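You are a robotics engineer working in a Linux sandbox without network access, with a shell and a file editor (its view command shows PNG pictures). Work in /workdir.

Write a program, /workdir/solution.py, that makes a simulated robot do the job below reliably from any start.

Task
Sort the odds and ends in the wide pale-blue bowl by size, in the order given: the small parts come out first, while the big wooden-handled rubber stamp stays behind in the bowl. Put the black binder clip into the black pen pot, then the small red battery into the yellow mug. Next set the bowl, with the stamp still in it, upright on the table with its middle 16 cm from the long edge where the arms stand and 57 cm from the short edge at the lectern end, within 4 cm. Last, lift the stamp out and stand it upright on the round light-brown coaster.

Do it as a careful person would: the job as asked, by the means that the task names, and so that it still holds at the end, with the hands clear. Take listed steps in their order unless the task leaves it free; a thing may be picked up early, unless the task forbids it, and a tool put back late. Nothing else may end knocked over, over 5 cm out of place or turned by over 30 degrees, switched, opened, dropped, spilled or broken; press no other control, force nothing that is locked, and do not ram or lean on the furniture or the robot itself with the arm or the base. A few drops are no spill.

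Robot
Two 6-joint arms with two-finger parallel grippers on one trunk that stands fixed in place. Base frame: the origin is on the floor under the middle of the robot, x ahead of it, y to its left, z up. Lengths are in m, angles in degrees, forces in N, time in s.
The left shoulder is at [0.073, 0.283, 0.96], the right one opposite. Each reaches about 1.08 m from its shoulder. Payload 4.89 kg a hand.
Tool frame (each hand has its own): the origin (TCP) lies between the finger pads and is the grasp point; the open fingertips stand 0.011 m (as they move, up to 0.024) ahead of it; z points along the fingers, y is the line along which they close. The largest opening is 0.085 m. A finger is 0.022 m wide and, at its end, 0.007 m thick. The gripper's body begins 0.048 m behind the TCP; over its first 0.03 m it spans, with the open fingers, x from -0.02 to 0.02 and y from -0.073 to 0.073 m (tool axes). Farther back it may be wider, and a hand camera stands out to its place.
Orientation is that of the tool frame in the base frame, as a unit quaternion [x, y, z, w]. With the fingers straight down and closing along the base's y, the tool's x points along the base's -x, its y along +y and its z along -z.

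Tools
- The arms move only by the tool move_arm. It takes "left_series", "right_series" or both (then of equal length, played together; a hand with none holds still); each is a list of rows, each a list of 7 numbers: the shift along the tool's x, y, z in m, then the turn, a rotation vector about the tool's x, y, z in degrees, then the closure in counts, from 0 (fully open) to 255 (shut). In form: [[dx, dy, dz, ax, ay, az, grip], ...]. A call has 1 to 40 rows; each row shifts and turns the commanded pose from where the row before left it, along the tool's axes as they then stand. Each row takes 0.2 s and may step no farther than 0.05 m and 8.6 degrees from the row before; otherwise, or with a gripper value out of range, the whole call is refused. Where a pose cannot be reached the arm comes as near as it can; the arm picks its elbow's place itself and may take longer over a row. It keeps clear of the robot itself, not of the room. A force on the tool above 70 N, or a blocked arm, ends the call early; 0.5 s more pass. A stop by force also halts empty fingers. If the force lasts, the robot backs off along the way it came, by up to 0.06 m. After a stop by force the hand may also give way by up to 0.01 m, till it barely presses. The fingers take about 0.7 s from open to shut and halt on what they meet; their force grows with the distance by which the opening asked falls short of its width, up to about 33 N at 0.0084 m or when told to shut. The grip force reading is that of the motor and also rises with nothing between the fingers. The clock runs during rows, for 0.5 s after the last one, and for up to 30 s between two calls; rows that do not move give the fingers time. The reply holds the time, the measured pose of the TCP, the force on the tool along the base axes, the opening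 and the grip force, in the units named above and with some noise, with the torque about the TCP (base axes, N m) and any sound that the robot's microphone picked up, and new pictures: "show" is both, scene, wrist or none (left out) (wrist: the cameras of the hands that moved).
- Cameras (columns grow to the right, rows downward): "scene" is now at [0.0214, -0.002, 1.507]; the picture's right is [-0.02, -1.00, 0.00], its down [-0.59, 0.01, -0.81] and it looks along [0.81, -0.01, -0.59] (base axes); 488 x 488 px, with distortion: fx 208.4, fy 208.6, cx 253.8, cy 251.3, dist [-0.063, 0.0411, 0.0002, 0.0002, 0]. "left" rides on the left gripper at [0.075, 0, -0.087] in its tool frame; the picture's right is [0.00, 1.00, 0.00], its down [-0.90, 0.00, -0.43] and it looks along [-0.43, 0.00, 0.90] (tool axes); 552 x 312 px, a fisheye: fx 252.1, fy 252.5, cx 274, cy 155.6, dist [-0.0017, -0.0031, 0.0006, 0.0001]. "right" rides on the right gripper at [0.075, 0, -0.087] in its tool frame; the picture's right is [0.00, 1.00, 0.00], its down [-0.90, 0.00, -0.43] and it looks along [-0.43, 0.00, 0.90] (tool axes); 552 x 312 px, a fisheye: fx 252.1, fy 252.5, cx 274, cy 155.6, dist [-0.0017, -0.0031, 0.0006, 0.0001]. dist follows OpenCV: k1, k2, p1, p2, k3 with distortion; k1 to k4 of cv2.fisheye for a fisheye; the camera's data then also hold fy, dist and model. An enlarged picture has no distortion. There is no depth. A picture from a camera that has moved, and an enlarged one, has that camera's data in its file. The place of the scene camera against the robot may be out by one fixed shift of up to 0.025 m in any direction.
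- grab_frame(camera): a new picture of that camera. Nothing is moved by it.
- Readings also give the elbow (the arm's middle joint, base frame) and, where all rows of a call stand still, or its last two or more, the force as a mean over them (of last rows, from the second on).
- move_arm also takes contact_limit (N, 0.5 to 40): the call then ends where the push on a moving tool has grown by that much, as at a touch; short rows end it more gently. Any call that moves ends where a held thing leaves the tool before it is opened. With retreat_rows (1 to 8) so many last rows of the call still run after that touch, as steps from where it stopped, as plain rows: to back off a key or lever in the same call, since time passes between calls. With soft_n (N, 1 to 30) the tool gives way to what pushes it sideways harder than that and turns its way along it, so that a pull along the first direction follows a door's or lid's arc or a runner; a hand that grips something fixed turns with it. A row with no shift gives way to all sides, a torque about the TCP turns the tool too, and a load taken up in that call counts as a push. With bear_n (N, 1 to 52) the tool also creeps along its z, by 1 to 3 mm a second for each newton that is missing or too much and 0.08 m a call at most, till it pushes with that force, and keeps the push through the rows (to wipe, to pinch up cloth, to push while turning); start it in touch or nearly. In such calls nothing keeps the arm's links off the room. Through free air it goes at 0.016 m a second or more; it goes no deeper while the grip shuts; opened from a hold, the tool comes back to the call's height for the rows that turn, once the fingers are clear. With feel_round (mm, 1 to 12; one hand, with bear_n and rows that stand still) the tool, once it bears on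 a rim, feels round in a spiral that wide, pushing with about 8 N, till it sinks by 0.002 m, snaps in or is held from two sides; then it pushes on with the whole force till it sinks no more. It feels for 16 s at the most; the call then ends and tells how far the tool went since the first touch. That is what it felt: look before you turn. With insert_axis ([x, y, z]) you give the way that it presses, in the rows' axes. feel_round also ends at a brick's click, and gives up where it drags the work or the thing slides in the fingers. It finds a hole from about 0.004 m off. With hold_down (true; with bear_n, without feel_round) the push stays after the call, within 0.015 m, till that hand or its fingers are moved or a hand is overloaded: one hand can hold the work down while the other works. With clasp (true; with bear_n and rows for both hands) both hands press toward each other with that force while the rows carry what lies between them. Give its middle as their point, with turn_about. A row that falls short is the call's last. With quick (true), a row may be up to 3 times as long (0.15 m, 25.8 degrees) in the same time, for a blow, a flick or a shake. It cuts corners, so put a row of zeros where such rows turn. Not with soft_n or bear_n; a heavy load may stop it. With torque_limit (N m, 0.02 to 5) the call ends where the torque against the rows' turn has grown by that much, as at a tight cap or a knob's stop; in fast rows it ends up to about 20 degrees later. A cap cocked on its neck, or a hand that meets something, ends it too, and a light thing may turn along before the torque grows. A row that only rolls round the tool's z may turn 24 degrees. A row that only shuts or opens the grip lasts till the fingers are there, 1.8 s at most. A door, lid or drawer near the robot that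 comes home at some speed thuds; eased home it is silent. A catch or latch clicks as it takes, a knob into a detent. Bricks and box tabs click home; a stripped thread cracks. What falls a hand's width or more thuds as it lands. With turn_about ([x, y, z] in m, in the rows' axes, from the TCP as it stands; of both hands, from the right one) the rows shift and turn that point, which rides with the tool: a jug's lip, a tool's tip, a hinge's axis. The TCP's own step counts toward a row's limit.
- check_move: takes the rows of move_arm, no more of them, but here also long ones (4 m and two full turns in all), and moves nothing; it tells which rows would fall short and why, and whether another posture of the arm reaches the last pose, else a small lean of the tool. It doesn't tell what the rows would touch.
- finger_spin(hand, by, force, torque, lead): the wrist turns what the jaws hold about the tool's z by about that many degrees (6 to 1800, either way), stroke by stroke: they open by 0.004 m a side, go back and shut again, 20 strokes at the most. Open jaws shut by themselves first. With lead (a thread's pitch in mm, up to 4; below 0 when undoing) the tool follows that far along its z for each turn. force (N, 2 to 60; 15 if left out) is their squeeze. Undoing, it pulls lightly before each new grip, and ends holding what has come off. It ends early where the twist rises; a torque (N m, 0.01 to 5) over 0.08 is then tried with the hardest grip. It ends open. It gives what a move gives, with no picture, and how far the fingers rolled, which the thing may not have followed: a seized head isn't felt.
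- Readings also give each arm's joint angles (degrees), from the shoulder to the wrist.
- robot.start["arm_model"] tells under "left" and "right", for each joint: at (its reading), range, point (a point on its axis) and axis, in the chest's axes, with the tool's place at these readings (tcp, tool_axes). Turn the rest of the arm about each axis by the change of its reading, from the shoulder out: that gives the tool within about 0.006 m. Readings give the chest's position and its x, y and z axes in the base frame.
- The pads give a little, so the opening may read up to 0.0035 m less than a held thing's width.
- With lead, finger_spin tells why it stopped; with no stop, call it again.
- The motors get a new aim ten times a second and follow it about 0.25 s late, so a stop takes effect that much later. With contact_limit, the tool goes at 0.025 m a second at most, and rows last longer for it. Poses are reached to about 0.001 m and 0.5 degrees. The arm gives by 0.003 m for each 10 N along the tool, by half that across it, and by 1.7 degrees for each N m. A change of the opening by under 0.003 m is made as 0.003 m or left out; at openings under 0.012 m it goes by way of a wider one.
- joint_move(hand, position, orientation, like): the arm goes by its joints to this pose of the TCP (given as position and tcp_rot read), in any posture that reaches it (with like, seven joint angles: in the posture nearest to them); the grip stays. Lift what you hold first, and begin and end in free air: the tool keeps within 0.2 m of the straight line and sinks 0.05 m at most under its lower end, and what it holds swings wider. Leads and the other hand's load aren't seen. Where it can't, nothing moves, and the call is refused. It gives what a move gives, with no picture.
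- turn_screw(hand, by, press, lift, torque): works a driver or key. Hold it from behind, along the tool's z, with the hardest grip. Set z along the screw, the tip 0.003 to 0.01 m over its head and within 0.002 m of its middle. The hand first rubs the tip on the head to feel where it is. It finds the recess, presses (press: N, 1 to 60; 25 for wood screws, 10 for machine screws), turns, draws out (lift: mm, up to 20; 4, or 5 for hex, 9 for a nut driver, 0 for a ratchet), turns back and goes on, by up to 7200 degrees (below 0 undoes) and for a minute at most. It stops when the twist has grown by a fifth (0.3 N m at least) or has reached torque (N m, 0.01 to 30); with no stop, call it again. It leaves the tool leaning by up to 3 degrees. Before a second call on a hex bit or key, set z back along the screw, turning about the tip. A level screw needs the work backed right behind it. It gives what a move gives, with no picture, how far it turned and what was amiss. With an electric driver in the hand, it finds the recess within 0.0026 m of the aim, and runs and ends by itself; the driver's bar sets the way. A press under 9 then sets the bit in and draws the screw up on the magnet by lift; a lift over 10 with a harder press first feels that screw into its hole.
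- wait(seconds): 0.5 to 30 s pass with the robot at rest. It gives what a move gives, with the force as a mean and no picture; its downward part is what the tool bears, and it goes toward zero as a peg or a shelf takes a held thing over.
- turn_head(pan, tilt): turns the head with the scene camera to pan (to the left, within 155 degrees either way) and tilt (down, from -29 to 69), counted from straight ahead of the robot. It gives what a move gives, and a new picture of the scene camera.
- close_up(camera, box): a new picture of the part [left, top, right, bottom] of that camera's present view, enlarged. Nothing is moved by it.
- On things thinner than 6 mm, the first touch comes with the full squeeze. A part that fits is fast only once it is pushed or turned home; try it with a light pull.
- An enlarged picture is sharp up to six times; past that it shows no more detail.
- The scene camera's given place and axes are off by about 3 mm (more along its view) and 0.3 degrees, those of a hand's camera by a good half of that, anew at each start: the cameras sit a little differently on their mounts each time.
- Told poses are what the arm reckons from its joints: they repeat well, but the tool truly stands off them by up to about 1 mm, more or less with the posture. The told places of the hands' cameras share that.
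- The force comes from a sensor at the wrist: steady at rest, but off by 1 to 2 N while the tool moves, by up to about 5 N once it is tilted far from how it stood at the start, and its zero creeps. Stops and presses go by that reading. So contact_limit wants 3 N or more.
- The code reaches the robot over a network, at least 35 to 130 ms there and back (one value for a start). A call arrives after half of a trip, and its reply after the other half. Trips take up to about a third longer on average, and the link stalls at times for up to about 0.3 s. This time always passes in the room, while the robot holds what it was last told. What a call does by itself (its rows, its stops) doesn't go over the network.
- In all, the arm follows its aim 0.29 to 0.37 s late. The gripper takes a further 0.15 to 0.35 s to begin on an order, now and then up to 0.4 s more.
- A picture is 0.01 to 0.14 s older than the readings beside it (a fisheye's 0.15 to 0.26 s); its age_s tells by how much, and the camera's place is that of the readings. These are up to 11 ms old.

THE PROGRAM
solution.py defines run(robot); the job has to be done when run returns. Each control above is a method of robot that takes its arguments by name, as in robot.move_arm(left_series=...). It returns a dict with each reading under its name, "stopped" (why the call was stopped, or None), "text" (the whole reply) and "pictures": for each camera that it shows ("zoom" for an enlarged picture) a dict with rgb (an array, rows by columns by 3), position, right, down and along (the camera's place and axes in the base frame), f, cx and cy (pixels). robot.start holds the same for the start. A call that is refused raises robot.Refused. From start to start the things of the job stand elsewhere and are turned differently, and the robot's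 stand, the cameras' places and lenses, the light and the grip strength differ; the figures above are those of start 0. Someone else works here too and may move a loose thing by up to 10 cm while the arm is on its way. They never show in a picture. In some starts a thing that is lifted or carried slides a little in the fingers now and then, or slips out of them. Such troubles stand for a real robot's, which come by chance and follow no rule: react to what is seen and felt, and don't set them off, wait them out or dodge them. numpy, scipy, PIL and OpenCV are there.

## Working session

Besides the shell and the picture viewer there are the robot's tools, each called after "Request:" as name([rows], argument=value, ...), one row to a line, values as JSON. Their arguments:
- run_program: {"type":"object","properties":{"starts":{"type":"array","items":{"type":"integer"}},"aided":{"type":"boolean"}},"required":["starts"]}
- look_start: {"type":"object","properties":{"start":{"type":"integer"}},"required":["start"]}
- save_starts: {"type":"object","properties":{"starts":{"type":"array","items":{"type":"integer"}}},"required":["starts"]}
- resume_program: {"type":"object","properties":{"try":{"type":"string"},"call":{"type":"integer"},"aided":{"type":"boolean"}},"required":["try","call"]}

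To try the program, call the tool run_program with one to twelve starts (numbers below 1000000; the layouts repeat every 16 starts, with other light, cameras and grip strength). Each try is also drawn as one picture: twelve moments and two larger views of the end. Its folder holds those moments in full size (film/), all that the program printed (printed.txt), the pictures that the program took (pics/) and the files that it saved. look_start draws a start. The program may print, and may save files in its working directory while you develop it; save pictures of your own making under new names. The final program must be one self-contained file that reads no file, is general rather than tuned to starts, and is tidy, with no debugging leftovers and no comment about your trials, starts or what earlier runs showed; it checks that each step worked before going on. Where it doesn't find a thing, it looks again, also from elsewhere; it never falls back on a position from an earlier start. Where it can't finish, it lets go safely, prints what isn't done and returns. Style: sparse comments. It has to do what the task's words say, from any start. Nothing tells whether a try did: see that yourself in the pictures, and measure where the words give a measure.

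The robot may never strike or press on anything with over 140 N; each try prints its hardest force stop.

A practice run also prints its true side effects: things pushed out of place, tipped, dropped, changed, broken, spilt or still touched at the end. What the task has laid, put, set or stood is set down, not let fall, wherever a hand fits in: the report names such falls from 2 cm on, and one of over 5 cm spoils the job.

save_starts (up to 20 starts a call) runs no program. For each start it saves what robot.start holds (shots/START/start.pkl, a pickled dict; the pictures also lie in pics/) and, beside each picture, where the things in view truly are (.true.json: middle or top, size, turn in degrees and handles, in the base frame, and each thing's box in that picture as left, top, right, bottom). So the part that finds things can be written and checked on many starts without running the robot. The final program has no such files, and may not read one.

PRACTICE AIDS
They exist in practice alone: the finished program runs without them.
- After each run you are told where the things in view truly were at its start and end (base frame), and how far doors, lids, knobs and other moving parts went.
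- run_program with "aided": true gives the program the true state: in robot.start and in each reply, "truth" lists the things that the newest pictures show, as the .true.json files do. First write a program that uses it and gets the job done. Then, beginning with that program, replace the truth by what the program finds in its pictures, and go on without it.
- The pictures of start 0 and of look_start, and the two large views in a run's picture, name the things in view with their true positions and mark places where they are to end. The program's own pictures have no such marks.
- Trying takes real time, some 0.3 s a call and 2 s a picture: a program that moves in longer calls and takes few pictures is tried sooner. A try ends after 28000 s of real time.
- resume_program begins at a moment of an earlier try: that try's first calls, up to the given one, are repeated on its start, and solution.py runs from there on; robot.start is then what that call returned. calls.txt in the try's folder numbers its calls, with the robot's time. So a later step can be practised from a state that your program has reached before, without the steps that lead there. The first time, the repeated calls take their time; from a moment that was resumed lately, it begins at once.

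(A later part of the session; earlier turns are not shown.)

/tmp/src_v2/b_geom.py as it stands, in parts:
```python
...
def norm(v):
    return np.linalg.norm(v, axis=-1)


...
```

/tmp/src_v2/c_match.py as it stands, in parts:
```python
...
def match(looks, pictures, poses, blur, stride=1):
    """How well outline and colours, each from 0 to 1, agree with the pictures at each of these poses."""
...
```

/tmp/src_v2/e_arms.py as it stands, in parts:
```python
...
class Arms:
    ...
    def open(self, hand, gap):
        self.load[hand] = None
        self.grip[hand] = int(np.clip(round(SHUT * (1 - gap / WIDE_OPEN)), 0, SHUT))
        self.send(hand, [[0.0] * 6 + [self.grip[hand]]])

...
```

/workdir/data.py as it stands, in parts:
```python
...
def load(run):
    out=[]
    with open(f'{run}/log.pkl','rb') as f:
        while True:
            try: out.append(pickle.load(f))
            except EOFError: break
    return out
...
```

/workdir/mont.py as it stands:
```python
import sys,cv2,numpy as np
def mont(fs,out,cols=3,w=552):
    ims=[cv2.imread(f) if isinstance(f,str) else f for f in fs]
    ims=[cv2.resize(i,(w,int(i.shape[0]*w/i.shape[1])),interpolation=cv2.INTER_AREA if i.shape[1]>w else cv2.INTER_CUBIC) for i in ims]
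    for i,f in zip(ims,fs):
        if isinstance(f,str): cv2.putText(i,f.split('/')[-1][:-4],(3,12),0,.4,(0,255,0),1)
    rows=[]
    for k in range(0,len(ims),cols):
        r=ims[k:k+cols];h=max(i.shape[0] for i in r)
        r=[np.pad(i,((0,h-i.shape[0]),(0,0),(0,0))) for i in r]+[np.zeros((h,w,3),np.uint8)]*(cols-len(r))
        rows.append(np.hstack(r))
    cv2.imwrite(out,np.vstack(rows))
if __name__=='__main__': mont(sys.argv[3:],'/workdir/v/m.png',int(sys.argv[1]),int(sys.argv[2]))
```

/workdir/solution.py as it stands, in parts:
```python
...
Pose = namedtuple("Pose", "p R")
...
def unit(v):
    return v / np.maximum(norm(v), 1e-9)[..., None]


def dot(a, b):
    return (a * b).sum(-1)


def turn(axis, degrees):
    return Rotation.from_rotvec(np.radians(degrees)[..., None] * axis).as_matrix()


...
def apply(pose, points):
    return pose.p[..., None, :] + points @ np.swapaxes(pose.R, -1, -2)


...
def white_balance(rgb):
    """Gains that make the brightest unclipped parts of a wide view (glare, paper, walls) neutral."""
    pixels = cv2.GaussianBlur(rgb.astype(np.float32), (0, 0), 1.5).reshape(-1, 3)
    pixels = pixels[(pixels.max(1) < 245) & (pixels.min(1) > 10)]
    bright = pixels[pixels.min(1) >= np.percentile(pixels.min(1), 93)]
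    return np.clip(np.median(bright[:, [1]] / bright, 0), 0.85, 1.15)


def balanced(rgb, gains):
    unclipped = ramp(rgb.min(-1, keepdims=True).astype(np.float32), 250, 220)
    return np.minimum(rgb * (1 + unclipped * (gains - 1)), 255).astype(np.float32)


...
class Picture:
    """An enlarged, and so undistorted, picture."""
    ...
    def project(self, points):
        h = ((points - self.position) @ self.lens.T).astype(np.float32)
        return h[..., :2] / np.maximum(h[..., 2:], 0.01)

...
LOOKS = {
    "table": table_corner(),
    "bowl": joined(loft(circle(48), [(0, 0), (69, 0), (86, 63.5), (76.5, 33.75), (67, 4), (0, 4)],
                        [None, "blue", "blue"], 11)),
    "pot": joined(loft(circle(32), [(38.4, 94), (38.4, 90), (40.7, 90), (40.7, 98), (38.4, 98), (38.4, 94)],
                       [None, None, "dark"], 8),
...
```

Request:
save_starts(starts=[200,201,202,203,204,205,206,207,208,209,210,211,212,213,214,215,216,217,218,219])

```text
shots/200: start.pkl, pics/000_scene.true.json, pics/000_right.true.json, pics/000_left.true.json
shots/201: start.pkl, pics/000_scene.true.json, pics/000_right.true.json, pics/000_left.true.json
shots/202: start.pkl, pics/000_scene.true.json, pics/000_right.true.json, pics/000_left.true.json
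shots/203: start.pkl, pics/000_scene.true.json, pics/000_right.true.json, pics/000_left.true.json
shots/204: start.pkl, pics/000_scene.true.json, pics/000_right.true.json, pics/000_left.true.json
shots/205: start.pkl, pics/000_scene.true.json, pics/000_right.true.json, pics/000_left.true.json
shots/206: start.pkl, pics/000_scene.true.json, pics/000_right.true.json, pics/000_left.true.json
shots/207: start.pkl, pics/000_scene.true.json, pics/000_right.true.json, pics/000_left.true.json
shots/208: start.pkl, pics/000_scene.true.json, pics/000_right.true.json, pics/000_left.true.json
shots/209: start.pkl, pics/000_scene.true.json, pics/000_right.true.json, pics/000_left.true.json
shots/210: start.pkl, pics/000_scene.true.json, pics/000_right.true.json, pics/000_left.true.json
shots/211: start.pkl, pics/000_scene.true.json, pics/000_right.true.json, pics/000_left.true.json
shots/212: start.pkl, pics/000_scene.true.json, pics/000_right.true.json, pics/000_left.true.json
shots/213: start.pkl, pics/000_scene.true.json, pics/000_right.true.json, pics/000_left.true.json
shots/214: start.pkl, pics/000_scene.true.json, pics/000_right.true.json, pics/000_left.true.json
shots/215: start.pkl, pics/000_scene.true.json, pics/000_right.true.json, pics/000_left.true.json
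shots/216: start.pkl, pics/000_scene.true.json, pics/000_right.true.json, pics/000_left.true.json
shots/217: start.pkl, pics/000_scene.true.json, pics/000_right.true.json, pics/000_left.true.json
shots/218: start.pkl, pics/000_scene.true.json, pics/000_right.true.json, pics/000_left.true.json
shots/219: start.pkl, pics/000_scene.true.json, pics/000_right.true.json, pics/000_left.true.json
```

Request:
save_starts(starts=[220,221,222,223,224,225,226,227,228,229,230,231,232,233,234,235,236,237,238,239])

```text
shots/220: start.pkl, pics/000_scene.true.json, pics/000_right.true.json, pics/000_left.true.json
shots/221: start.pkl, pics/000_scene.true.json, pics/000_right.true.json, pics/000_left.true.json
shots/222: start.pkl, pics/000_scene.true.json, pics/000_right.true.json, pics/000_left.true.json
shots/223: start.pkl, pics/000_scene.true.json, pics/000_right.true.json, pics/000_left.true.json
shots/224: start.pkl, pics/000_scene.true.json, pics/000_right.true.json, pics/000_left.true.json
shots/225: start.pkl, pics/000_scene.true.json, pics/000_right.true.json, pics/000_left.true.json
shots/226: start.pkl, pics/000_scene.true.json, pics/000_right.true.json, pics/000_left.true.json
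shots/227: start.pkl, pics/000_scene.true.json, pics/000_right.true.json, pics/000_left.true.json
shots/228: start.pkl, pics/000_scene.true.json, pics/000_right.true.json, pics/000_left.true.json
shots/229: start.pkl, pics/000_scene.true.json, pics/000_right.true.json, pics/000_left.true.json
shots/230: start.pkl, pics/000_scene.true.json, pics/000_right.true.json, pics/000_left.true.json
shots/231: start.pkl, pics/000_scene.true.json, pics/000_right.true.json, pics/000_left.true.json
shots/232: start.pkl, pics/000_scene.true.json, pics/000_right.true.json, pics/000_left.true.json
shots/233: start.pkl, pics/000_scene.true.json, pics/000_right.true.json, pics/000_left.true.json
shots/234: start.pkl, pics/000_scene.true.json, pics/000_right.true.json, pics/000_left.true.json
shots/235: start.pkl, pics/000_scene.true.json, pics/000_right.true.json, pics/000_left.true.json
shots/236: start.pkl, pics/000_scene.true.json, pics/000_right.true.json, pics/000_left.true.json
shots/237: start.pkl, pics/000_scene.true.json, pics/000_right.true.json, pics/000_left.true.json
shots/238: start.pkl, pics/000_scene.true.json, pics/000_right.true.json, pics/000_left.true.json
shots/239: start.pkl, pics/000_scene.true.json, pics/000_right.true.json, pics/000_left.true.json
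```

Request:
save_starts(starts=[240,241,242,243,244,245,246,247,248,249,250,251,252,253,254,255,256,257,258,259])

```text
shots/240: start.pkl, pics/000_scene.true.json, pics/000_right.true.json, pics/000_left.true.json
shots/241: start.pkl, pics/000_scene.true.json, pics/000_right.true.json, pics/000_left.true.json
shots/242: start.pkl, pics/000_scene.true.json, pics/000_right.true.json, pics/000_left.true.json
shots/243: start.pkl, pics/000_scene.true.json, pics/000_right.true.json, pics/000_left.true.json
shots/244: start.pkl, pics/000_scene.true.json, pics/000_right.true.json, pics/000_left.true.json
shots/245: start.pkl, pics/000_scene.true.json, pics/000_right.true.json, pics/000_left.true.json
shots/246: start.pkl, pics/000_scene.true.json, pics/000_right.true.json, pics/000_left.true.json
shots/247: start.pkl, pics/000_scene.true.json, pics/000_right.true.json, pics/000_left.true.json
shots/248: start.pkl, pics/000_scene.true.json, pics/000_right.true.json, pics/000_left.true.json
shots/249: start.pkl, pics/000_scene.true.json, pics/000_right.true.json, pics/000_left.true.json
shots/250: start.pkl, pics/000_scene.true.json, pics/000_right.true.json, pics/000_left.true.json
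shots/251: start.pkl, pics/000_scene.true.json, pics/000_right.true.json, pics/000_left.true.json
shots/252: start.pkl, pics/000_scene.true.json, pics/000_right.true.json, pics/000_left.true.json
shots/253: start.pkl, pics/000_scene.true.json, pics/000_right.true.json, pics/000_left.true.json
shots/254: start.pkl, pics/000_scene.true.json, pics/000_right.true.json, pics/000_left.true.json
shots/255: start.pkl, pics/000_scene.true.json, pics/000_right.true.json, pics/000_left.true.json
shots/256: start.pkl, pics/000_scene.true.json, pics/000_right.true.json, pics/000_left.true.json
shots/257: start.pkl, pics/000_scene.true.json, pics/000_right.true.json, pics/000_left.true.json
shots/258: start.pkl, pics/000_scene.true.json, pics/000_right.true.json, pics/000_left.true.json
shots/259: start.pkl, pics/000_scene.true.json, pics/000_right.true.json, pics/000_left.true.json
```

Request:
save_starts(starts=[260,261,262,263,264,265,266,267,268,269,270,271,272,273,274,275,276,277,278,279])

```text
shots/260: start.pkl, pics/000_scene.true.json, pics/000_right.true.json, pics/000_left.true.json
shots/261: start.pkl, pics/000_scene.true.json, pics/000_right.true.json, pics/000_left.true.json
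shots/262: start.pkl, pics/000_scene.true.json, pics/000_right.true.json, pics/000_left.true.json
shots/263: start.pkl, pics/000_scene.true.json, pics/000_right.true.json, pics/000_left.true.json
shots/264: start.pkl, pics/000_scene.true.json, pics/000_right.true.json, pics/000_left.true.json
shots/265: start.pkl, pics/000_scene.true.json, pics/000_right.true.json, pics/000_left.true.json
shots/266: start.pkl, pics/000_scene.true.json, pics/000_right.true.json, pics/000_left.true.json
shots/267: start.pkl, pics/000_scene.true.json, pics/000_right.true.json, pics/000_left.true.json
shots/268: start.pkl, pics/000_scene.true.json, pics/000_right.true.json, pics/000_left.true.json
shots/269: start.pkl, pics/000_scene.true.json, pics/000_right.true.json, pics/000_left.true.json
shots/270: start.pkl, pics/000_scene.true.json, pics/000_right.true.json, pics/000_left.true.json
shots/271: start.pkl, pics/000_scene.true.json, pics/000_right.true.json, pics/000_left.true.json
shots/272: start.pkl, pics/000_scene.true.json, pics/000_right.true.json, pics/000_left.true.json
shots/273: start.pkl, pics/000_scene.true.json, pics/000_right.true.json, pics/000_left.true.json
shots/274: start.pkl, pics/000_scene.true.json, pics/000_right.true.json, pics/000_left.true.json
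shots/275: start.pkl, pics/000_scene.true.json, pics/000_right.true.json, pics/000_left.true.json
shots/276: start.pkl, pics/000_scene.true.json, pics/000_right.true.json, pics/000_left.true.json
shots/277: start.pkl, pics/000_scene.true.json, pics/000_right.true.json, pics/000_left.true.json
shots/278: start.pkl, pics/000_scene.true.json, pics/000_right.true.json, pics/000_left.true.json
shots/279: start.pkl, pics/000_scene.true.json, pics/000_right.true.json, pics/000_left.true.json
```

```bash
cd /workdir && cp /tmp/final_v2.py solution.py; grep -E "stamp (ok|NO)|choose|take|look_at |clip (ok|NO)|unmoved" runs/035_start138/out.txt | cut -c1-150 | head -120
```

```text
       19 stamp NO  0.19 0.51 [0.789, 0.044, 0.788] tilt 105 err [-5.3, -2.0, -14.3]
       19 clip NO  0.42 0.65 [0.8, 0.072, 0.761] tilt 7 err [0.0, -1.3, -2.4]
       19 clip ok  0.42 0.65 [0.8, 0.072, 0.761] tilt 7 err [0.0, -1.3, -2.4]
    -> choose clip pot left score 6.7/-0.1 at [0.8, 0.076, 0.78] z [0.0, 0.0, -1.0] w 0.032 cpu 1.3
 38.7 #19 take clip
 52.1 #21 unmoved left
    -> unmoved left FALSE cpu 0.1
   !! take clip Setback 
       27 stamp NO  0.32 0.58 [0.83, 0.044, 0.754] tilt 0 err [-0.8, -1.4, 0.5]
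       27 stamp ok  0.32 0.58 [0.83, 0.044, 0.754] tilt 0 err [-0.8, -1.4, 0.5]
       27 clip ok  0.57 0.70 [0.8, 0.072, 0.761] tilt 7 err [-0.1, -1.8, -2.4]
    -> choose clip pot left score 6.4/0.3 at [0.8, 0.081, 0.78] z [0.0, -0.07, -1.0] w 0.032 cpu 1.9
 59.1 #27 take clip
 83.4 #33 unmoved left
       48 stamp ok  0.43 0.93 [0.83, 0.044, 0.754] tilt 0 err [-0.6, -1.4, 0.5]
    -> choose battery mug right score 4.4/-1.0 at [0.792, 0.01, 0.782] z [-0.07, 0.07, -1.0] w 0.014 cpu 1.5
115.7 #48 take battery
126.1 #50 unmoved right
142.0 #55 unmoved right
       69 stamp NO  0.27 0.52 [0.83, 0.044, 0.754] tilt 0 err [-0.8, -1.3, 0.5]
       71 stamp NO  0.30 0.30 [1.007, -0.012, 0.75] tilt 0 err [175.9, -56.8, -3.5]
       71 stamp NO  0.43 0.00 [0.909, 0.072, 0.784] tilt 105 err [41.6, 18.6, -18.3]
       71 stamp NO  0.35 0.00 [0.856, 0.145, 0.784] tilt 105 err [6.6, 67.4, -18.3]
218.9 #97 look_at left stamp
       101 stamp NO  0.06 0.17 [1.008, 0.057, 0.771] tilt 90 err [156.2, 44.6, -21.0]
       101 stamp NO  0.09 0.28 [0.993, 0.043, 0.78] tilt 74 err [172.4, -37.2, -1.9]
       105 stamp NO  0.30 0.56 [0.831, 0.044, 0.754] tilt 0 err [-0.4, -1.1, 0.5]
       107 stamp NO  0.10 0.57 [0.947, 0.116, 0.756] tilt 0 err [115.6, 70.5, 2.5]
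       107 stamp NO  0.10 0.52 [0.994, 0.108, 0.771] tilt 90 err [131.3, 41.9, -21.0]
       107 stamp NO  0.09 0.48 [0.93, 0.051, 0.771] tilt 90 err [126.3, 32.2, -21.0]
       110 stamp NO  0.20 0.18 [0.924, 0.078, 0.756] tilt 0 err [93.2, 33.1, 2.5]
       110 stamp NO  0.40 0.00 [0.875, -0.254, 0.75] tilt 0 err [43.8, -299.2, -3.5]
       110 stamp NO  0.40 0.00 [0.907, -0.22, 0.784] tilt 105 err [105.0, -288.6, -18.3]
       113 stamp NO  0.43 0.00 [0.525, 0.243, 0.784] tilt 105 err [-269.2, 198.3, -18.3]
       113 stamp NO  0.12 0.19 [0.683, 0.24, 0.75] tilt 0 err [-148.0, 194.8, -3.5]
       113 stamp NO  0.16 0.12 [0.536, 0.057, 0.784] tilt 105 err [-300.9, -25.0, -18.3]
       115 stamp ok  0.21 0.49 [0.994, -0.024, 0.765] tilt 90 err [201.3, -67.6, -27.0]
269.4 #115 look_at left stamp
       119 stamp NO  0.15 0.19 [1.01, 0.005, 0.765] tilt 90 err [180.0, -78.6, -27.0]
       119 stamp NO  0.18 0.42 [1.067, -0.014, 0.784] tilt 105 err [198.6, -60.8, -18.3]
       119 stamp NO  0.22 0.35 [1.13, -0.022, 0.75] tilt 0 err [299.4, -67.3, -3.5]
       122 stamp NO  0.40 0.00 [0.525, -0.166, 0.784] tilt 105 err [-268.8, -211.4, -18.3]
       122 stamp NO  0.36 0.00 [0.525, 0.077, 0.784] tilt 105 err [-269.0, 32.0, -18.3]
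       122 stamp NO  0.29 0.00 [0.551, -0.05, 0.75] tilt 0 err [-280.5, -95.1, -3.5]
       124 stamp ok  0.20 0.62 [1.117, -0.057, 0.75] tilt 0 err [286.2, -101.9, -3.5]
297.7 #124 look_at right stamp
       128 stamp NO  0.13 0.55 [1.115, -0.059, 0.75] tilt 0 err [284.3, -103.7, -3.5]
       128 stamp ok  0.22 0.76 [1.132, -0.059, 0.794] tilt 39 err [277.8, -110.2, 31.8]
    -> choose stamp bowl NONE cpu 0.0
       130 stamp ok  0.18 0.68 [1.109, -0.054, 0.75] tilt 0 err [278.1, -98.7, -3.5]
314.9 #130 look_at right stamp
       134 stamp NO  0.09 0.59 [1.118, -0.057, 0.75] tilt 0 err [287.3, -102.3, -3.5]
       134 stamp NO  0.17 0.69 [1.146, -0.079, 0.768] tilt 38 err [292.1, -116.7, 6.3]
       134 stamp ok  0.17 0.69 [1.146, -0.079, 0.768] tilt 38 err [292.1, -116.7, 6.3]
       138 stamp NO  0.10 0.74 [1.12, -0.059, 0.75] tilt 0 err [288.6, -104.4, -3.5]
       138 stamp NO  0.13 0.83 [1.119, -0.048, 0.766] tilt 17 err [282.6, -102.9, 11.2]
       138 stamp NO  0.37 0.36 [1.041, -0.195, 0.75] tilt 0 err [210.3, -240.2, -3.5]
       138 stamp ok  0.17 0.49 [1.156, -0.016, 0.784] tilt 105 err [296.4, -84.5, -18.3]
329.4 #138 look_at right stamp
       142 stamp NO  0.09 0.59 [1.117, -0.068, 0.75] tilt 0 err [286.3, -112.6, -3.5]
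       142 stamp NO  0.18 0.73 [1.143, -0.043, 0.778] tilt 41 err [291.8, -103.6, 15.1]
       142 stamp ok  0.18 0.73 [1.143, -0.043, 0.778] tilt 41 err [291.8, -103.6, 15.1]
       146 stamp NO  0.12 0.59 [1.118, -0.057, 0.75] tilt 0 err [286.7, -101.7, -3.5]
       146 stamp ok  0.24 0.79 [1.135, -0.048, 0.788] tilt 35 err [283.5, -102.4, 27.9]
    -> choose stamp bowl NONE cpu 0.0
       154 stamp ok  0.23 0.65 [1.109, -0.054, 0.75] tilt 0 err [277.6, -99.1, -3.5]
382.2 #154 look_at right stamp
       158 stamp NO  0.12 0.60 [1.118, -0.057, 0.75] tilt 0 err [286.9, -101.7, -3.5]
       158 stamp NO  0.15 0.72 [1.145, -0.075, 0.769] tilt 37 err [291.4, -114.8, 7.3]
       158 stamp NO  0.34 0.34 [1.042, -0.196, 0.75] tilt 0 err [210.6, -241.2, -3.5]
       158 stamp ok  0.17 0.50 [1.162, -0.026, 0.784] tilt 105 err [298.4, -88.0, -18.3]
388.1 #158 look_at right stamp
       162 stamp NO  0.07 0.65 [1.124, -0.062, 0.75] tilt 0 err [292.7, -107.1, -3.5]
       162 stamp NO  0.12 0.78 [1.142, -0.047, 0.781] tilt 46 err [285.8, -103.2, 15.2]
419.6 #170 look_at left stamp
       174 stamp NO  0.06 0.19 [0.99, 0.033, 0.75] tilt 0 err [158.9, -11.6, -3.5]
       174 stamp NO  0.14 0.42 [0.977, -0.002, 0.782] tilt 85 err [184.0, -46.3, -6.2]
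       178 stamp NO  0.25 0.51 [0.831, 0.044, 0.754] tilt 0 err [-0.4, -0.9, 0.5]
       181 stamp ok  0.18 0.61 [1.119, -0.061, 0.75] tilt 0 err [287.9, -106.5, -3.5]
447.6 #181 look_at right stamp
       185 stamp NO  0.12 0.56 [1.118, -0.058, 0.75] tilt 0 err [287.3, -103.0, -3.5]
       185 stamp ok  0.27 0.70 [1.134, -0.057, 0.788] tilt 27 err [286.5, -107.7, 30.9]
    -> choose stamp bowl NONE cpu 0.1
       193 stamp ok  0.20 0.64 [1.109, -0.054, 0.75] tilt 0 err [278.4, -99.1, -3.5]
483.8 #193 look_at right stamp
       197 stamp NO  0.10 0.62 [1.121, -0.064, 0.75] tilt 0 err [290.0, -108.9, -3.5]
       197 stamp NO  0.14 0.77 [1.138, -0.076, 0.773] tilt 39 err [285.2, -111.1, 11.2]
       197 stamp NO  0.37 0.34 [1.041, -0.195, 0.75] tilt 0 err [210.4, -240.2, -3.5]
       197 stamp NO  0.20 0.38 [1.163, -0.067, 0.784] tilt 105 err [298.4, -95.7, -18.3]
506.2 #201 look_at left stamp
       205 stamp NO  0.05 0.19 [0.989, 0.034, 0.75] tilt 0 err [158.3, -11.3, -3.5]
       205 stamp NO  0.17 0.48 [0.977, -0.002, 0.779] tilt 82 err [183.5, -50.6, -7.8]
       205 stamp ok  0.17 0.48 [0.977, -0.002, 0.779] tilt 82 err [183.5, -50.6, -7.8]
       209 stamp NO  0.12 0.37 [0.98, -0.027, 0.765] tilt 90 err [187.7, -73.6, -27.0]
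       209 stamp NO  0.20 0.42 [0.981, -0.026, 0.763] tilt 83 err [188.5, -70.2, -24.9]
       213 stamp NO  0.27 0.55 [0.83, 0.043, 0.754] tilt 0 err [-0.8, -1.5, 0.5]
       218 stamp ok  0.17 0.60 [1.12, -0.058, 0.75] tilt 0 err [289.1, -102.5, -3.5]
548.7 #218 look_at right stamp
       222 stamp NO  0.09 0.60 [1.111, -0.053, 0.75] tilt 0 err [280.4, -98.0, -3.5]
       222 stamp NO  0.16 0.80 [1.127, -0.047, 0.791] tilt 36 err [277.0, -103.7, 30.2]
       222 stamp ok  0.16 0.80 [1.127, -0.047, 0.791] tilt 36 err [277.0, -103.7, 30.2]
       222 stamp NO  0.32 0.31 [0.994, -0.213, 0.765] tilt 90 err [201.4, -257.1, -27.0]
       222 stamp ok  0.15 0.46 [1.149, -0.011, 0.784] tilt 105 err [299.6, -87.7, -18.3]
559.2 #222 look_at right stamp
       226 stamp NO  0.13 0.57 [1.119, -0.057, 0.75] tilt 0 err [287.5, -101.7, -3.5]
       226 stamp ok  0.24 0.69 [1.141, -0.065, 0.776] tilt 29 err [291.6, -109.8, 17.7]
       230 stamp NO  0.10 0.73 [1.121, -0.054, 0.75] tilt 0 err [290.2, -99.2, -3.5]
       230 stamp NO  0.13 0.81 [1.122, -0.05, 0.763] tilt 15 err [285.1, -102.9, 8.0]
       234 stamp ok  0.19 0.52 [0.994, -0.024, 0.765] tilt 90 err [201.3, -67.2, -27.0]
599.4 #234 look_at left stamp
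       238 stamp NO  0.17 0.21 [1.009, 0.006, 0.765] tilt 90 err [182.1, -77.2, -27.0]
       238 stamp ok  0.19 0.44 [1.065, -0.014, 0.784] tilt 105 err [196.8, -61.7, -18.3]
608.5 #238 look_at left stamp
       242 stamp NO  0.14 0.29 [1.119, -0.017, 0.765] tilt 90 err [288.4, -100.7, -27.0]
       242 stamp ok  0.22 0.77 [1.122, -0.057, 0.795] tilt 29 err [273.7, -94.7, 37.2]
       246 stamp NO  0.09 0.60 [1.121, -0.067, 0.75] tilt 0 err [289.6, -112.4, -3.5]
       246 stamp NO  0.16 0.88 [1.133, -0.067, 0.791] tilt 36 err [282.4, -101.3, 29.7]
       246 stamp ok  0.16 0.88 [1.133, -0.067, 0.791] tilt 36 err [282.4, -101.3, 29.7]
       246 stamp NO  0.19 0.37 [1.13, -0.022, 0.75] tilt 0 err [299.3, -66.9, -3.5]
       249 stamp NO  0.34 0.33 [0.993, -0.182, 0.765] tilt 90 err [200.9, -226.5, -27.0]
```

```bash
cd /workdir && cat > t47.py <<'E'
import glob,cv2,numpy as np,re
from solution import white_balance
rows=[]
dirs=sorted(glob.glob('shots/2??'))+sorted(glob.glob('runs/03[34]_start*'))+sorted(glob.glob('runs/02[67]_start*'))+['runs/032_start49']
for d in dirs:
    r=[re.findall(r'\d+',d)[-1]]
    for c in ('left','right','scene'):
        im=cv2.imread(f'{d}/pics/000_{c}.png')[...,::-1]
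        m=im.max(-1)>3
        if c!='scene': m[:, :60]=False; m[:,-60:]=False
        g=white_balance(im); L=im[m].mean(-1)
        r+= [np.mean((L/255)**2.2)**(1/2.2)*255,(im[m].min(-1)>250).mean()*100,g[0],g[2]]
    rows.append(r)
A=np.array([r[1:] for r in rows],float)
print('pct',*[np.percentile(A,p,0).round(2) for p in (0,5,50,95,100)],sep='\n')
for k,n in ((0,'left mean'),(1,'left clip'),(4,'right mean'),(5,'right clip'),(8,'scene mean'),(2,'l r gain'),(3,'l b gain'),(6,'r r gain'),(7,'r b gain')):
    o=np.argsort(A[:,k]); print(n,'low',[(rows[i][0],round(A[i,k],2)) for i in o[:5]],'high',[(rows[i][0],round(A[i,k],2)) for i in o[::-1][:7]])
E
PYTHONPATH=.:$PYTHONPATH python t47.py 2>&1 | sed 's/np.float64//g'
```

```text
pct
[100.7    0.     0.86   0.96  89.44   0.     0.92   0.89 106.97   0.
   0.93   0.95]
[108.55   0.     0.95   0.97 100.51   0.     0.94   0.97 113.42   0.
   0.98   0.97]
[1.2715e+02 2.4000e-01 1.0000e+00 1.0000e+00 1.2061e+02 5.0000e-02
 1.0000e+00 1.0000e+00 1.2762e+02 3.1000e-01 1.0100e+00 1.0000e+00]
[150.24   9.8    1.05   1.04 139.84   4.45   1.04   1.05 147.22   3.39
   1.05   1.02]
[166.47  12.39   1.07   1.13 157.77   7.6    1.11   1.1  161.75   7.29
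   1.07   1.05]
left mean low [('242', (100.7)), ('250', (103.03)), ('101', (103.09)), ('256', (104.63)), ('118', (105.48))] high [('121', (166.47)), ('267', (162.11)), ('138', (159.39)), ('237', (156.78)), ('125', (156.46)), ('49', (154.01)), ('243', (151.5))]
left clip low [('201', (0.0)), ('202', (0.0)), ('203', (0.0)), ('206', (0.0)), ('212', (0.0))] high [('237', (12.39)), ('267', (11.33)), ('138', (10.4)), ('243', (10.26)), ('228', (10.09)), ('121', (9.9)), ('246', (9.83))]
right mean low [('234', (89.44)), ('113', (98.17)), ('101', (98.52)), ('202', (98.99)), ('257', (99.42))] high [('267', (157.77)), ('121', (156.81)), ('231', (144.76)), ('243', (144.74)), ('235', (142.27)), ('250', (140.72)), ('115', (140.2))]
right clip low [('200', (0.0)), ('202', (0.0)), ('206', (0.0)), ('204', (0.0)), ('207', (0.0))] high [('121', (7.6)), ('250', (6.38)), ('267', (5.95)), ('242', (5.15)), ('105', (4.55)), ('239', (4.53)), ('243', (4.46))]
scene mean low [('228', (106.97)), ('234', (108.79)), ('215', (109.9)), ('257', (111.28)), ('224', (113.17))] high [('201', (161.75)), ('117', (152.11)), ('246', (151.9)), ('49', (150.53)), ('230', (150.46)), ('115', (149.76)), ('253', (147.4))]
l r gain low [('274', (0.86)), ('266', (0.93)), ('262', (0.93)), ('121', (0.95)), ('131', (0.95))] high [('122', (1.07)), ('123', (1.07)), ('201', (1.07)), ('113', (1.07)), ('221', (1.05)), ('276', (1.05)), ('216', (1.05))]
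l b gain low [('245', (0.96)), ('113', (0.96)), ('219', (0.96)), ('135', (0.97)), ('120', (0.97))] high [('274', (1.13)), ('131', (1.08)), ('262', (1.06)), ('266', (1.06)), ('102', (1.05)), ('275', (1.05)), ('134', (1.04))]
r r gain low [('49', (0.92)), ('244', (0.92)), ('248', (0.93)), ('214', (0.94)), ('134', (0.94))] high [('109', (1.11)), ('132', (1.06)), ('143', (1.06)), ('106', (1.06)), ('206', (1.06)), ('209', (1.04)), ('128', (1.04))]
r b gain low [('208', (0.89)), ('140', (0.93)), ('222', (0.95)), ('206', (0.95)), ('219', (0.96))] high [('49', (1.1)), ('119', (1.06)), ('244', (1.05)), ('262', (1.05)), ('274', (1.05)), ('212', (1.05)), ('134', (1.05))]
```

```bash
cd /workdir && cat src/b_geom.py | sed -n 60,209p; cat > t48.py <<'E'
import glob,re,numpy as np,collections
S=collections.defaultdict(list)
for f in sorted(glob.glob('runs/0[23][0-9]_start*/out.txt')):
    ctx=None; n0=None
    for l in open(f):
        m=re.match(r'\s*[\d.]+ #(\d+) (\w+)',l)
        if m:
            if m[2] in('look_at','look_into_bowl'): ctx,n0=m[2],int(m[1]); first=True
            elif m[2] not in ('find_round',): ctx=None
            continue
        m=re.match(r'\s+(\d+) (stamp|battery|clip) (ok|NO) +([-\d.]+) ([-\d.]+) \[(.*?)\] tilt (\d+) err \[(.*?)\]',l)
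        if m and ctx and int(m[1])-n0<=9:
            e=np.linalg.norm(eval(m[8])[:2]); S[ctx,m[2],e<12].append((float(m[4]),float(m[5]),f[5:-8],int(m[1]),int(m[7]),m[3]))
for k in sorted(S):
    A=np.array([s[:2] for s in S[k]]); print(k,len(A),'outline',np.percentile(A[:,0],[0,5,50,95,100]).round(2),'colour',np.percentile(A[:,1],[0,5,50,95,100]).round(2))
    if k[2]: print('    worst',[s for s in sorted(S[k]) if '138' not in s[2]][:7])
    else: print('    best',sorted([s for s in S[k] if s[5]=='ok' and '138' not in s[2]],key=lambda s:-s[0]-s[1])[:7])
E
python t48.py
```

```text
def shifted(pose, by):
    return Pose(pose.p + by, pose.R)


def pick_out(poses, i):
    return Pose(poses.p[i], poses.R[i])


def on_table(xy, height=0.0):
    return np.array([xy[0], xy[1], TABLE_Z + height])


def balls_of(boxes):
    balls = []
    for middle, half, radius in boxes:
        axes = [np.linspace(-h, h, 1 + int(np.ceil(2 * h / max(6, radius)))) for h in half]
        balls += [[*np.add(middle, c), radius] for c in itertools.product(*axes)]
    return np.array(balls) * MM


def ring(radius, z, n):
    return radius * heading(np.arange(n) * 360 / n) + z * Z


def thing_balls(name):
    if name in SOLID:
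        return balls_of(SOLID[name])
    shape = ROUND[name]
    rings = [ring(shape.foot + (shape.radius - shape.foot) * k - 0.003, 0.003 + k * (shape.height - 0.006), 32)
             for k in (0, 0.5, 1)]
    return np.column_stack([np.vstack(rings), np.full(96, 0.003)])


def link_angle(gap):
    return np.arccos((gap / 2 / MM - 5.6) / 57.5)


def tip_depth(gap):
    return (57.5 * np.sin(link_angle(gap)) - 33) * MM


def hand_balls(gap):
    """The gripper with its linkage and camera as balls (x, y, z, radius) in the tool frame."""
    g, tip, a = gap / 2 / MM, tip_depth(gap) / MM, link_angle(gap) - np.radians(57.3)
    knuckle = np.array([30.6 + 31.8 * np.cos(a), -83.5 + 31.8 * np.sin(a)])
    joint, heel = np.array([g + 7.6, tip - 44.5]), np.array([g + 25.6, tip - 51])
    boxes = [((0, g + 3.5, tip - 18.7), (7.5, 0, 15.2), 3.5), ((0, g + 10, tip - 25), (4, 0, 15), 3.5)]
    for start, end, n, half in ((heel, knuckle, 8, 7), (joint, heel, 3, 7), (joint, (13.2, -77.5), 8, 12)):
        boxes += [((0, *c), (half if k else 7, 0, 0), 6.1) for k, c in enumerate(np.linspace(start, end, n))]
    finger = balls_of(boxes)
    body = balls_of([((0, 0, -64), (0, 14, 0), 16), ((0, 0, -85), (0, 40, 0), 16), ((0, 0, -165), (0, 0, 28), 40),
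                     ((-44, 0, -104), (0, 7, 9), 13), ((82, 0, -102), (0, 4, 0), 24), ((55, 0, -117), (8, 0, 0), 14)])
    return np.vstack([finger, finger * [1, -1, 1, 1], body])


def placed(pose, balls):
    return np.column_stack([apply(pose, balls[:, :3]), balls[:, 3]])


def with_load(gap, name, held):
    return np.vstack([hand_balls(gap), placed(held, thing_balls(name))])


def lowest(pose, balls):
    return (apply(pose, balls[:, :3])[..., 2] - balls[:, 3]).min(-1)


def box_distance(points, middle, half, radius):
    return (norm(np.maximum(np.abs(points / MM - middle) - half, 0)) - radius) * MM


def distance_to(name, pose, points):
    local = (points - pose.p) @ pose.R
    if name in SOLID:
        return np.min([box_distance(local, *box) for box in SOLID[name]], 0)
    shape = ROUND[name]
    r, z = norm(local[..., :2]), local[..., 2]
    if name == "coaster":
        return np.hypot(np.maximum(r - shape.radius, 0), np.maximum(z - shape.height, 0))
    half = (shape.radius - shape.inner) / 2
    out, up = shape.radius - shape.foot, shape.height - half
    r = r - (shape.foot - half)
    k = np.clip((r * out + z * up) / (out * out + up * up), 0, 1)
    wall = np.hypot(r - k * out, z - k * up) - half
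    return np.minimum(wall, box_distance(local, *HANDLE)) if name == "mug" else wall


def clearance(poses, balls, things):
    points = apply(poses, balls[:, :3])
    gaps = np.full(points.shape[:-1], 0.1)
    radii = np.broadcast_to(balls[:, 3], gaps.shape)
    for name, pose in things.items():
        near = norm(points - pose.p) < 0.17
        gaps[near] = np.minimum(gaps[near], distance_to(name, pose, points[near]) - radii[near])
    return gaps.min(-1)


Posture = namedtuple("Posture", "slack roll wrist")


def posture(hand, poses):
    """Reach to spare (m; below zero out of reach), the last joint's angle and points on the wrist's housings."""
    side = SIDE[hand]
    base = np.array([0.06, 0.42 * side, 0.96])
    x, z = poses.R[..., 0], poses.R[..., 2]
    centre = poses.p - 0.242 * z
    d = centre - base
    azimuth = np.degrees(np.arctan2(d[..., 1], d[..., 0]) + side * np.arcsin(0.134 / np.maximum(norm(d[..., :2]), 0.2)))
    across = heading(azimuth + 90)
    link = unit(np.cross(z, across))
    inner = centre - 0.1 * link
    outer = inner + side * 0.134 * across
    stretch = norm(outer - base)
    roll = np.degrees(np.arctan2(dot(np.cross(-link, x), z), dot(-link, x)))
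    slack = np.min([0.812 - stretch, stretch - 0.25, (168 - np.abs(roll)) * MM,
                    (62 - np.abs(angle(z, across) - 90)) * MM], 0)
    wrist = np.stack([centre, inner, (inner + outer) / 2, outer, inner - 0.02 * link, poses.p - 0.19 * z], -2)
    return Posture(slack, roll, wrist)


def wrist_height(hand, poses):
    return posture(hand, poses).wrist[..., 2].min(-1) - 0.055 - TABLE_Z


def wrist_clearance(hand, poses, things):
    points = posture(hand, poses).wrist
    gaps = [distance_to(name, pose, points).min(-1) - 0.055 for name, pose in things.items()]
    return np.min(gaps + [wrist_height(hand, poses)], 0)


def between(hand, a, b, steps):
    """Poses on the way from a to b; the hand rolls the way that its last joint allows."""
    k = np.asarray(steps, float)[:, None]
    p, z = a.p + k * (b.p - a.p), unit(a.R[:, 2] + k * (b.R[:, 2] - a.R[:, 2]))
    R = swing(a.R[:, 2], z) @ a.R
    carried = swing(a.R[:, 2], b.R[:, 2]) @ a.R
    twist = np.degrees(np.arctan2(carried[:, 1] @ b.R[:, 0], carried[:, 0] @ b.R[:, 0]))
    twist += 360 * np.round((posture(hand, b).roll - posture(hand, a).roll - twist) / 360)
    return Pose(p, R @ turn(Z, k[:, 0] * twist))


def route(hand, corners, step=0.01, degrees=4.0):
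    parts = []
    for a, b in zip(corners, corners[1:]):
        probe = between(hand, a, b, np.linspace(0, 1, 25)).R
        swept = np.degrees(Rotation.from_matrix(np.swapaxes(probe[:-1], 1, 2) @ probe[1:]).magnitude().max()) * 24
        n = int(np.ceil(max(norm(b.p - a.p) / step, swept / degrees, 1)))
        parts.append(between(hand, a, b, np.arange(1, n + 1) / n))
    return Pose(np.vstack([w.p for w in parts]), np.vstack([w.R for w in parts]))
('look_at', 'battery', np.True_) 9 outline [0.31 0.31 0.49 0.56 0.57] colour [0.43 0.43 0.71 0.88 0.9 ]
    worst [(0.31, 0.43, '025_start37', 75, 0, 'NO'), (0.31, 0.43, '025_start37', 75, 0, 'ok'), (0.39, 0.6, '025_start34', 82, 0, 'ok'), (0.48, 0.78, '025_start32', 67, 0, 'ok'), (0.49, 0.62, '025_start34', 72, 0, 'ok'), (0.51, 0.9, '025_start41', 99, 0, 'ok'), (0.52, 0.71, '032_start118', 65, 0, 'ok')]
('look_at', 'clip', np.False_) 68 outline [0.05 0.12 0.22 0.32 0.36] colour [0.65 0.7  0.8  0.99 1.  ]
    best [(0.28, 0.89, '020_start2', 112, 67, 'ok'), (0.29, 0.83, '020_start2', 112, 90, 'ok'), (0.32, 0.79, '020_start2', 85, 90, 'ok'), (0.31, 0.8, '020_start2', 92, 90, 'ok'), (0.36, 0.74, '020_start7', 78, 90, 'ok'), (0.36, 0.74, '020_start7', 85, 90, 'ok'), (0.28, 0.8, '020_start7', 74, 101, 'ok')]
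('look_at', 'clip', np.True_) 17 outline [0.33 0.33 0.53 0.66 0.68] colour [0.53 0.53 0.7  0.86 0.97]
    worst [(0.33, 0.83, '020_start9', 140, 90, 'NO'), (0.33, 0.83, '020_start9', 140, 90, 'ok'), (0.35, 0.67, '025_start38', 58, 90, 'NO'), (0.35, 0.67, '025_start38', 58, 90, 'ok'), (0.38, 0.8, '020_start9', 144, 90, 'ok'), (0.44, 0.97, '020_start7', 78, 82, 'ok'), (0.45, 0.7, '025_start34', 35, 90, 'NO')]
('look_at', 'stamp', np.False_) 71 outline [0.05 0.07 0.16 0.36 0.4 ] colour [0.   0.   0.48 0.8  0.88]
    best []
('look_at', 'stamp', np.True_) 88 outline [0.08 0.28 0.36 0.56 0.66] colour [0.69 0.73 0.93 0.98 0.99]
    worst [(0.08, 0.88, '024_start8', 168, 90, 'NO'), (0.19, 0.89, '025_start34', 153, 105, 'NO'), (0.2, 0.88, '025_start44', 124, 90, 'NO'), (0.27, 0.94, '028_start112', 101, 0, 'ok'), (0.27, 0.98, '024_start3', 157, 0, 'ok'), (0.29, 0.94, '023_start41', 100, 0, 'ok'), (0.3, 0.84, '025_start34', 205, 0, 'NO')]
('look_into_bowl', 'battery', np.False_) 8 outline [0.19 0.19 0.38 0.6  0.62] colour [0.   0.   0.   0.44 0.67]
    best [(0.41, 0.67, '020_start7', 131, 0, 'ok')]
('look_into_bowl', 'battery', np.True_) 293 outline [0.41 0.45 0.54 0.65 0.71] colour [0.42 0.52 0.63 0.74 0.8 ]
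    worst [(0.41, 0.51, '022_start7', 47, 0, 'ok'), (0.41, 0.6, '022_start4', 141, 0, 'ok'), (0.41, 0.61, '031_start56', 39, 0, 'ok'), (0.42, 0.55, '024_start5', 17, 0, 'ok'), (0.42, 0.62, '023_start40', 40, 0, 'ok'), (0.42, 0.65, '023_start37', 19, 0, 'ok'), (0.43, 0.52, '020_start9', 134, 0, 'ok')]
('look_into_bowl', 'clip', np.False_) 45 outline [0.09 0.14 0.24 0.4  0.46] colour [0.69 0.69 0.87 0.97 0.99]
    best [(0.46, 0.93, '020_start2', 46, 8, 'ok'), (0.36, 0.99, '020_start9', 136, 7, 'ok'), (0.39, 0.91, '020_start2', 42, 7, 'ok'), (0.4, 0.9, '020_start2', 64, 1, 'ok'), (0.3, 0.98, '020_start7', 60, 7, 'ok'), (0.4, 0.87, '020_start2', 38, 7, 'ok'), (0.37, 0.89, '020_start2', 34, 7, 'ok')]
('look_into_bowl', 'clip', np.True_) 171 outline [0.27 0.36 0.5  0.6  0.67] colour [0.65 0.7  0.7  0.94 0.99]
    worst [(0.27, 0.7, '022_start7', 47, 90, 'NO'), (0.29, 0.86, '020_start9', 134, 90, 'NO'), (0.31, 0.7, '025_start38', 76, 90, 'NO'), (0.31, 0.7, '025_start38', 76, 90, 'ok'), (0.34, 0.7, '022_start4', 79, 90, 'NO'), (0.36, 0.68, '025_start38', 38, 90, 'NO'), (0.36, 0.7, '022_start2', 62, 7, 'NO')]
('look_into_bowl', 'stamp', np.False_) 21 outline [0.09 0.09 0.3  0.43 0.45] colour [0.   0.   0.   0.6  0.61]
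    best []
('look_into_bowl', 'stamp', np.True_) 453 outline [0.19 0.35 0.41 0.46 0.67] colour [0.49 0.74 0.92 0.97 0.98]
    worst [(0.29, 0.95, '025_start37', 17, 0, 'ok'), (0.33, 0.9, '025_start34', 20, 0, 'ok'), (0.33, 0.92, '023_start37', 19, 0, 'ok'), (0.33, 0.93, '024_start3', 19, 0, 'ok'), (0.33, 0.93, '031_start55', 20, 0, 'ok'), (0.34, 0.91, '020_start1', 19, 0, 'ok'), (0.34, 0.91, '022_start1', 19, 0, 'ok')]
```

```bash
cd /workdir && cat > t49.py <<'E'
import glob,pickle,numpy as np,data,cv2
from multiprocessing import Pool
from solution import *
def job(run):
    L=data.load(run); G={c:white_balance(data.pic(L[0],c)['rgb']) for c in L[0]['pics']}; out=[]; k=0; kt=0
    for i,r in enumerate(L[:-1]):
        if r['call']!='close_up' or r['kw']['camera']=='scene' or 'stamp' not in r['truth']: continue
        tag=r['tag'].split(); cam=r['kw']['camera']; d=data.pic(r)
        def values(at,normal=None):
            P=Picture.__new__(Picture); P.position=np.array(d['position'])+0
            P.lens=np.array([[d['f'],0,d['cx']],[0,d['f'],d['cy']],[0,0,1]])@np.array([d['right'],d['down'],d['along']])
            if normal is not None: at=at[dot(unit(P.position-at),normal)>0.45]
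            uv=P.project(at).astype(int); h,w=d['rgb'].shape[:2]; uv=uv[((uv>0)&(uv<[w,h])).all(1)]
            return cv2.GaussianBlur(balanced(d['rgb'],G[cam]),(0,0),1.2)[uv[:,1],uv[:,0]]
        t=r['truth']['stamp']; b=L[i+1]['things'].get('stamp')
        if tag and tag[0] in('look_into_bowl','look_at') and t.get('tilt',0)<4 and norm(np.array(d['position'])-t['centre'])<0.27 and k<12:
            pose=Pose(np.array(t['centre'])-0.0385*Z,turn(Z,float(t['yaw']))); p=[p for p in LOOKS['stamp'].patches if p.colour=='wood'][0]
            at=apply(pose,p.at-0.003*p.normal*(p.at[:,2:]>0.017)); v=values(at,p.normal@pose.R.T); k+=1
            out.append(('stamp',run,cam,r['n'],v))
    return out
if __name__=='__main__':
    runs={r.split('start')[1]:r for r in sorted(glob.glob('runs/0[23][0-9]_start*')) if glob.glob(r+'/log.pkl') and '030_' not in r}
    with Pool(2) as pool: R=[x for o in pool.map(job,list(runs.values())) for x in o]
    pickle.dump(R,open('/tmp/px.pkl','wb')); print(len(R))
E
PYTHONPATH=.:$PYTHONPATH python t49.py; P=runs/034_start138/pics; Q=runs/034_start142/pics; python mont.py 4 400 $P/{121,123,109,111,212,214}_zoom.png $Q/{125,127}_zoom.png $P/{082,084,274,276}_zoom.png
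```

```text
397
```

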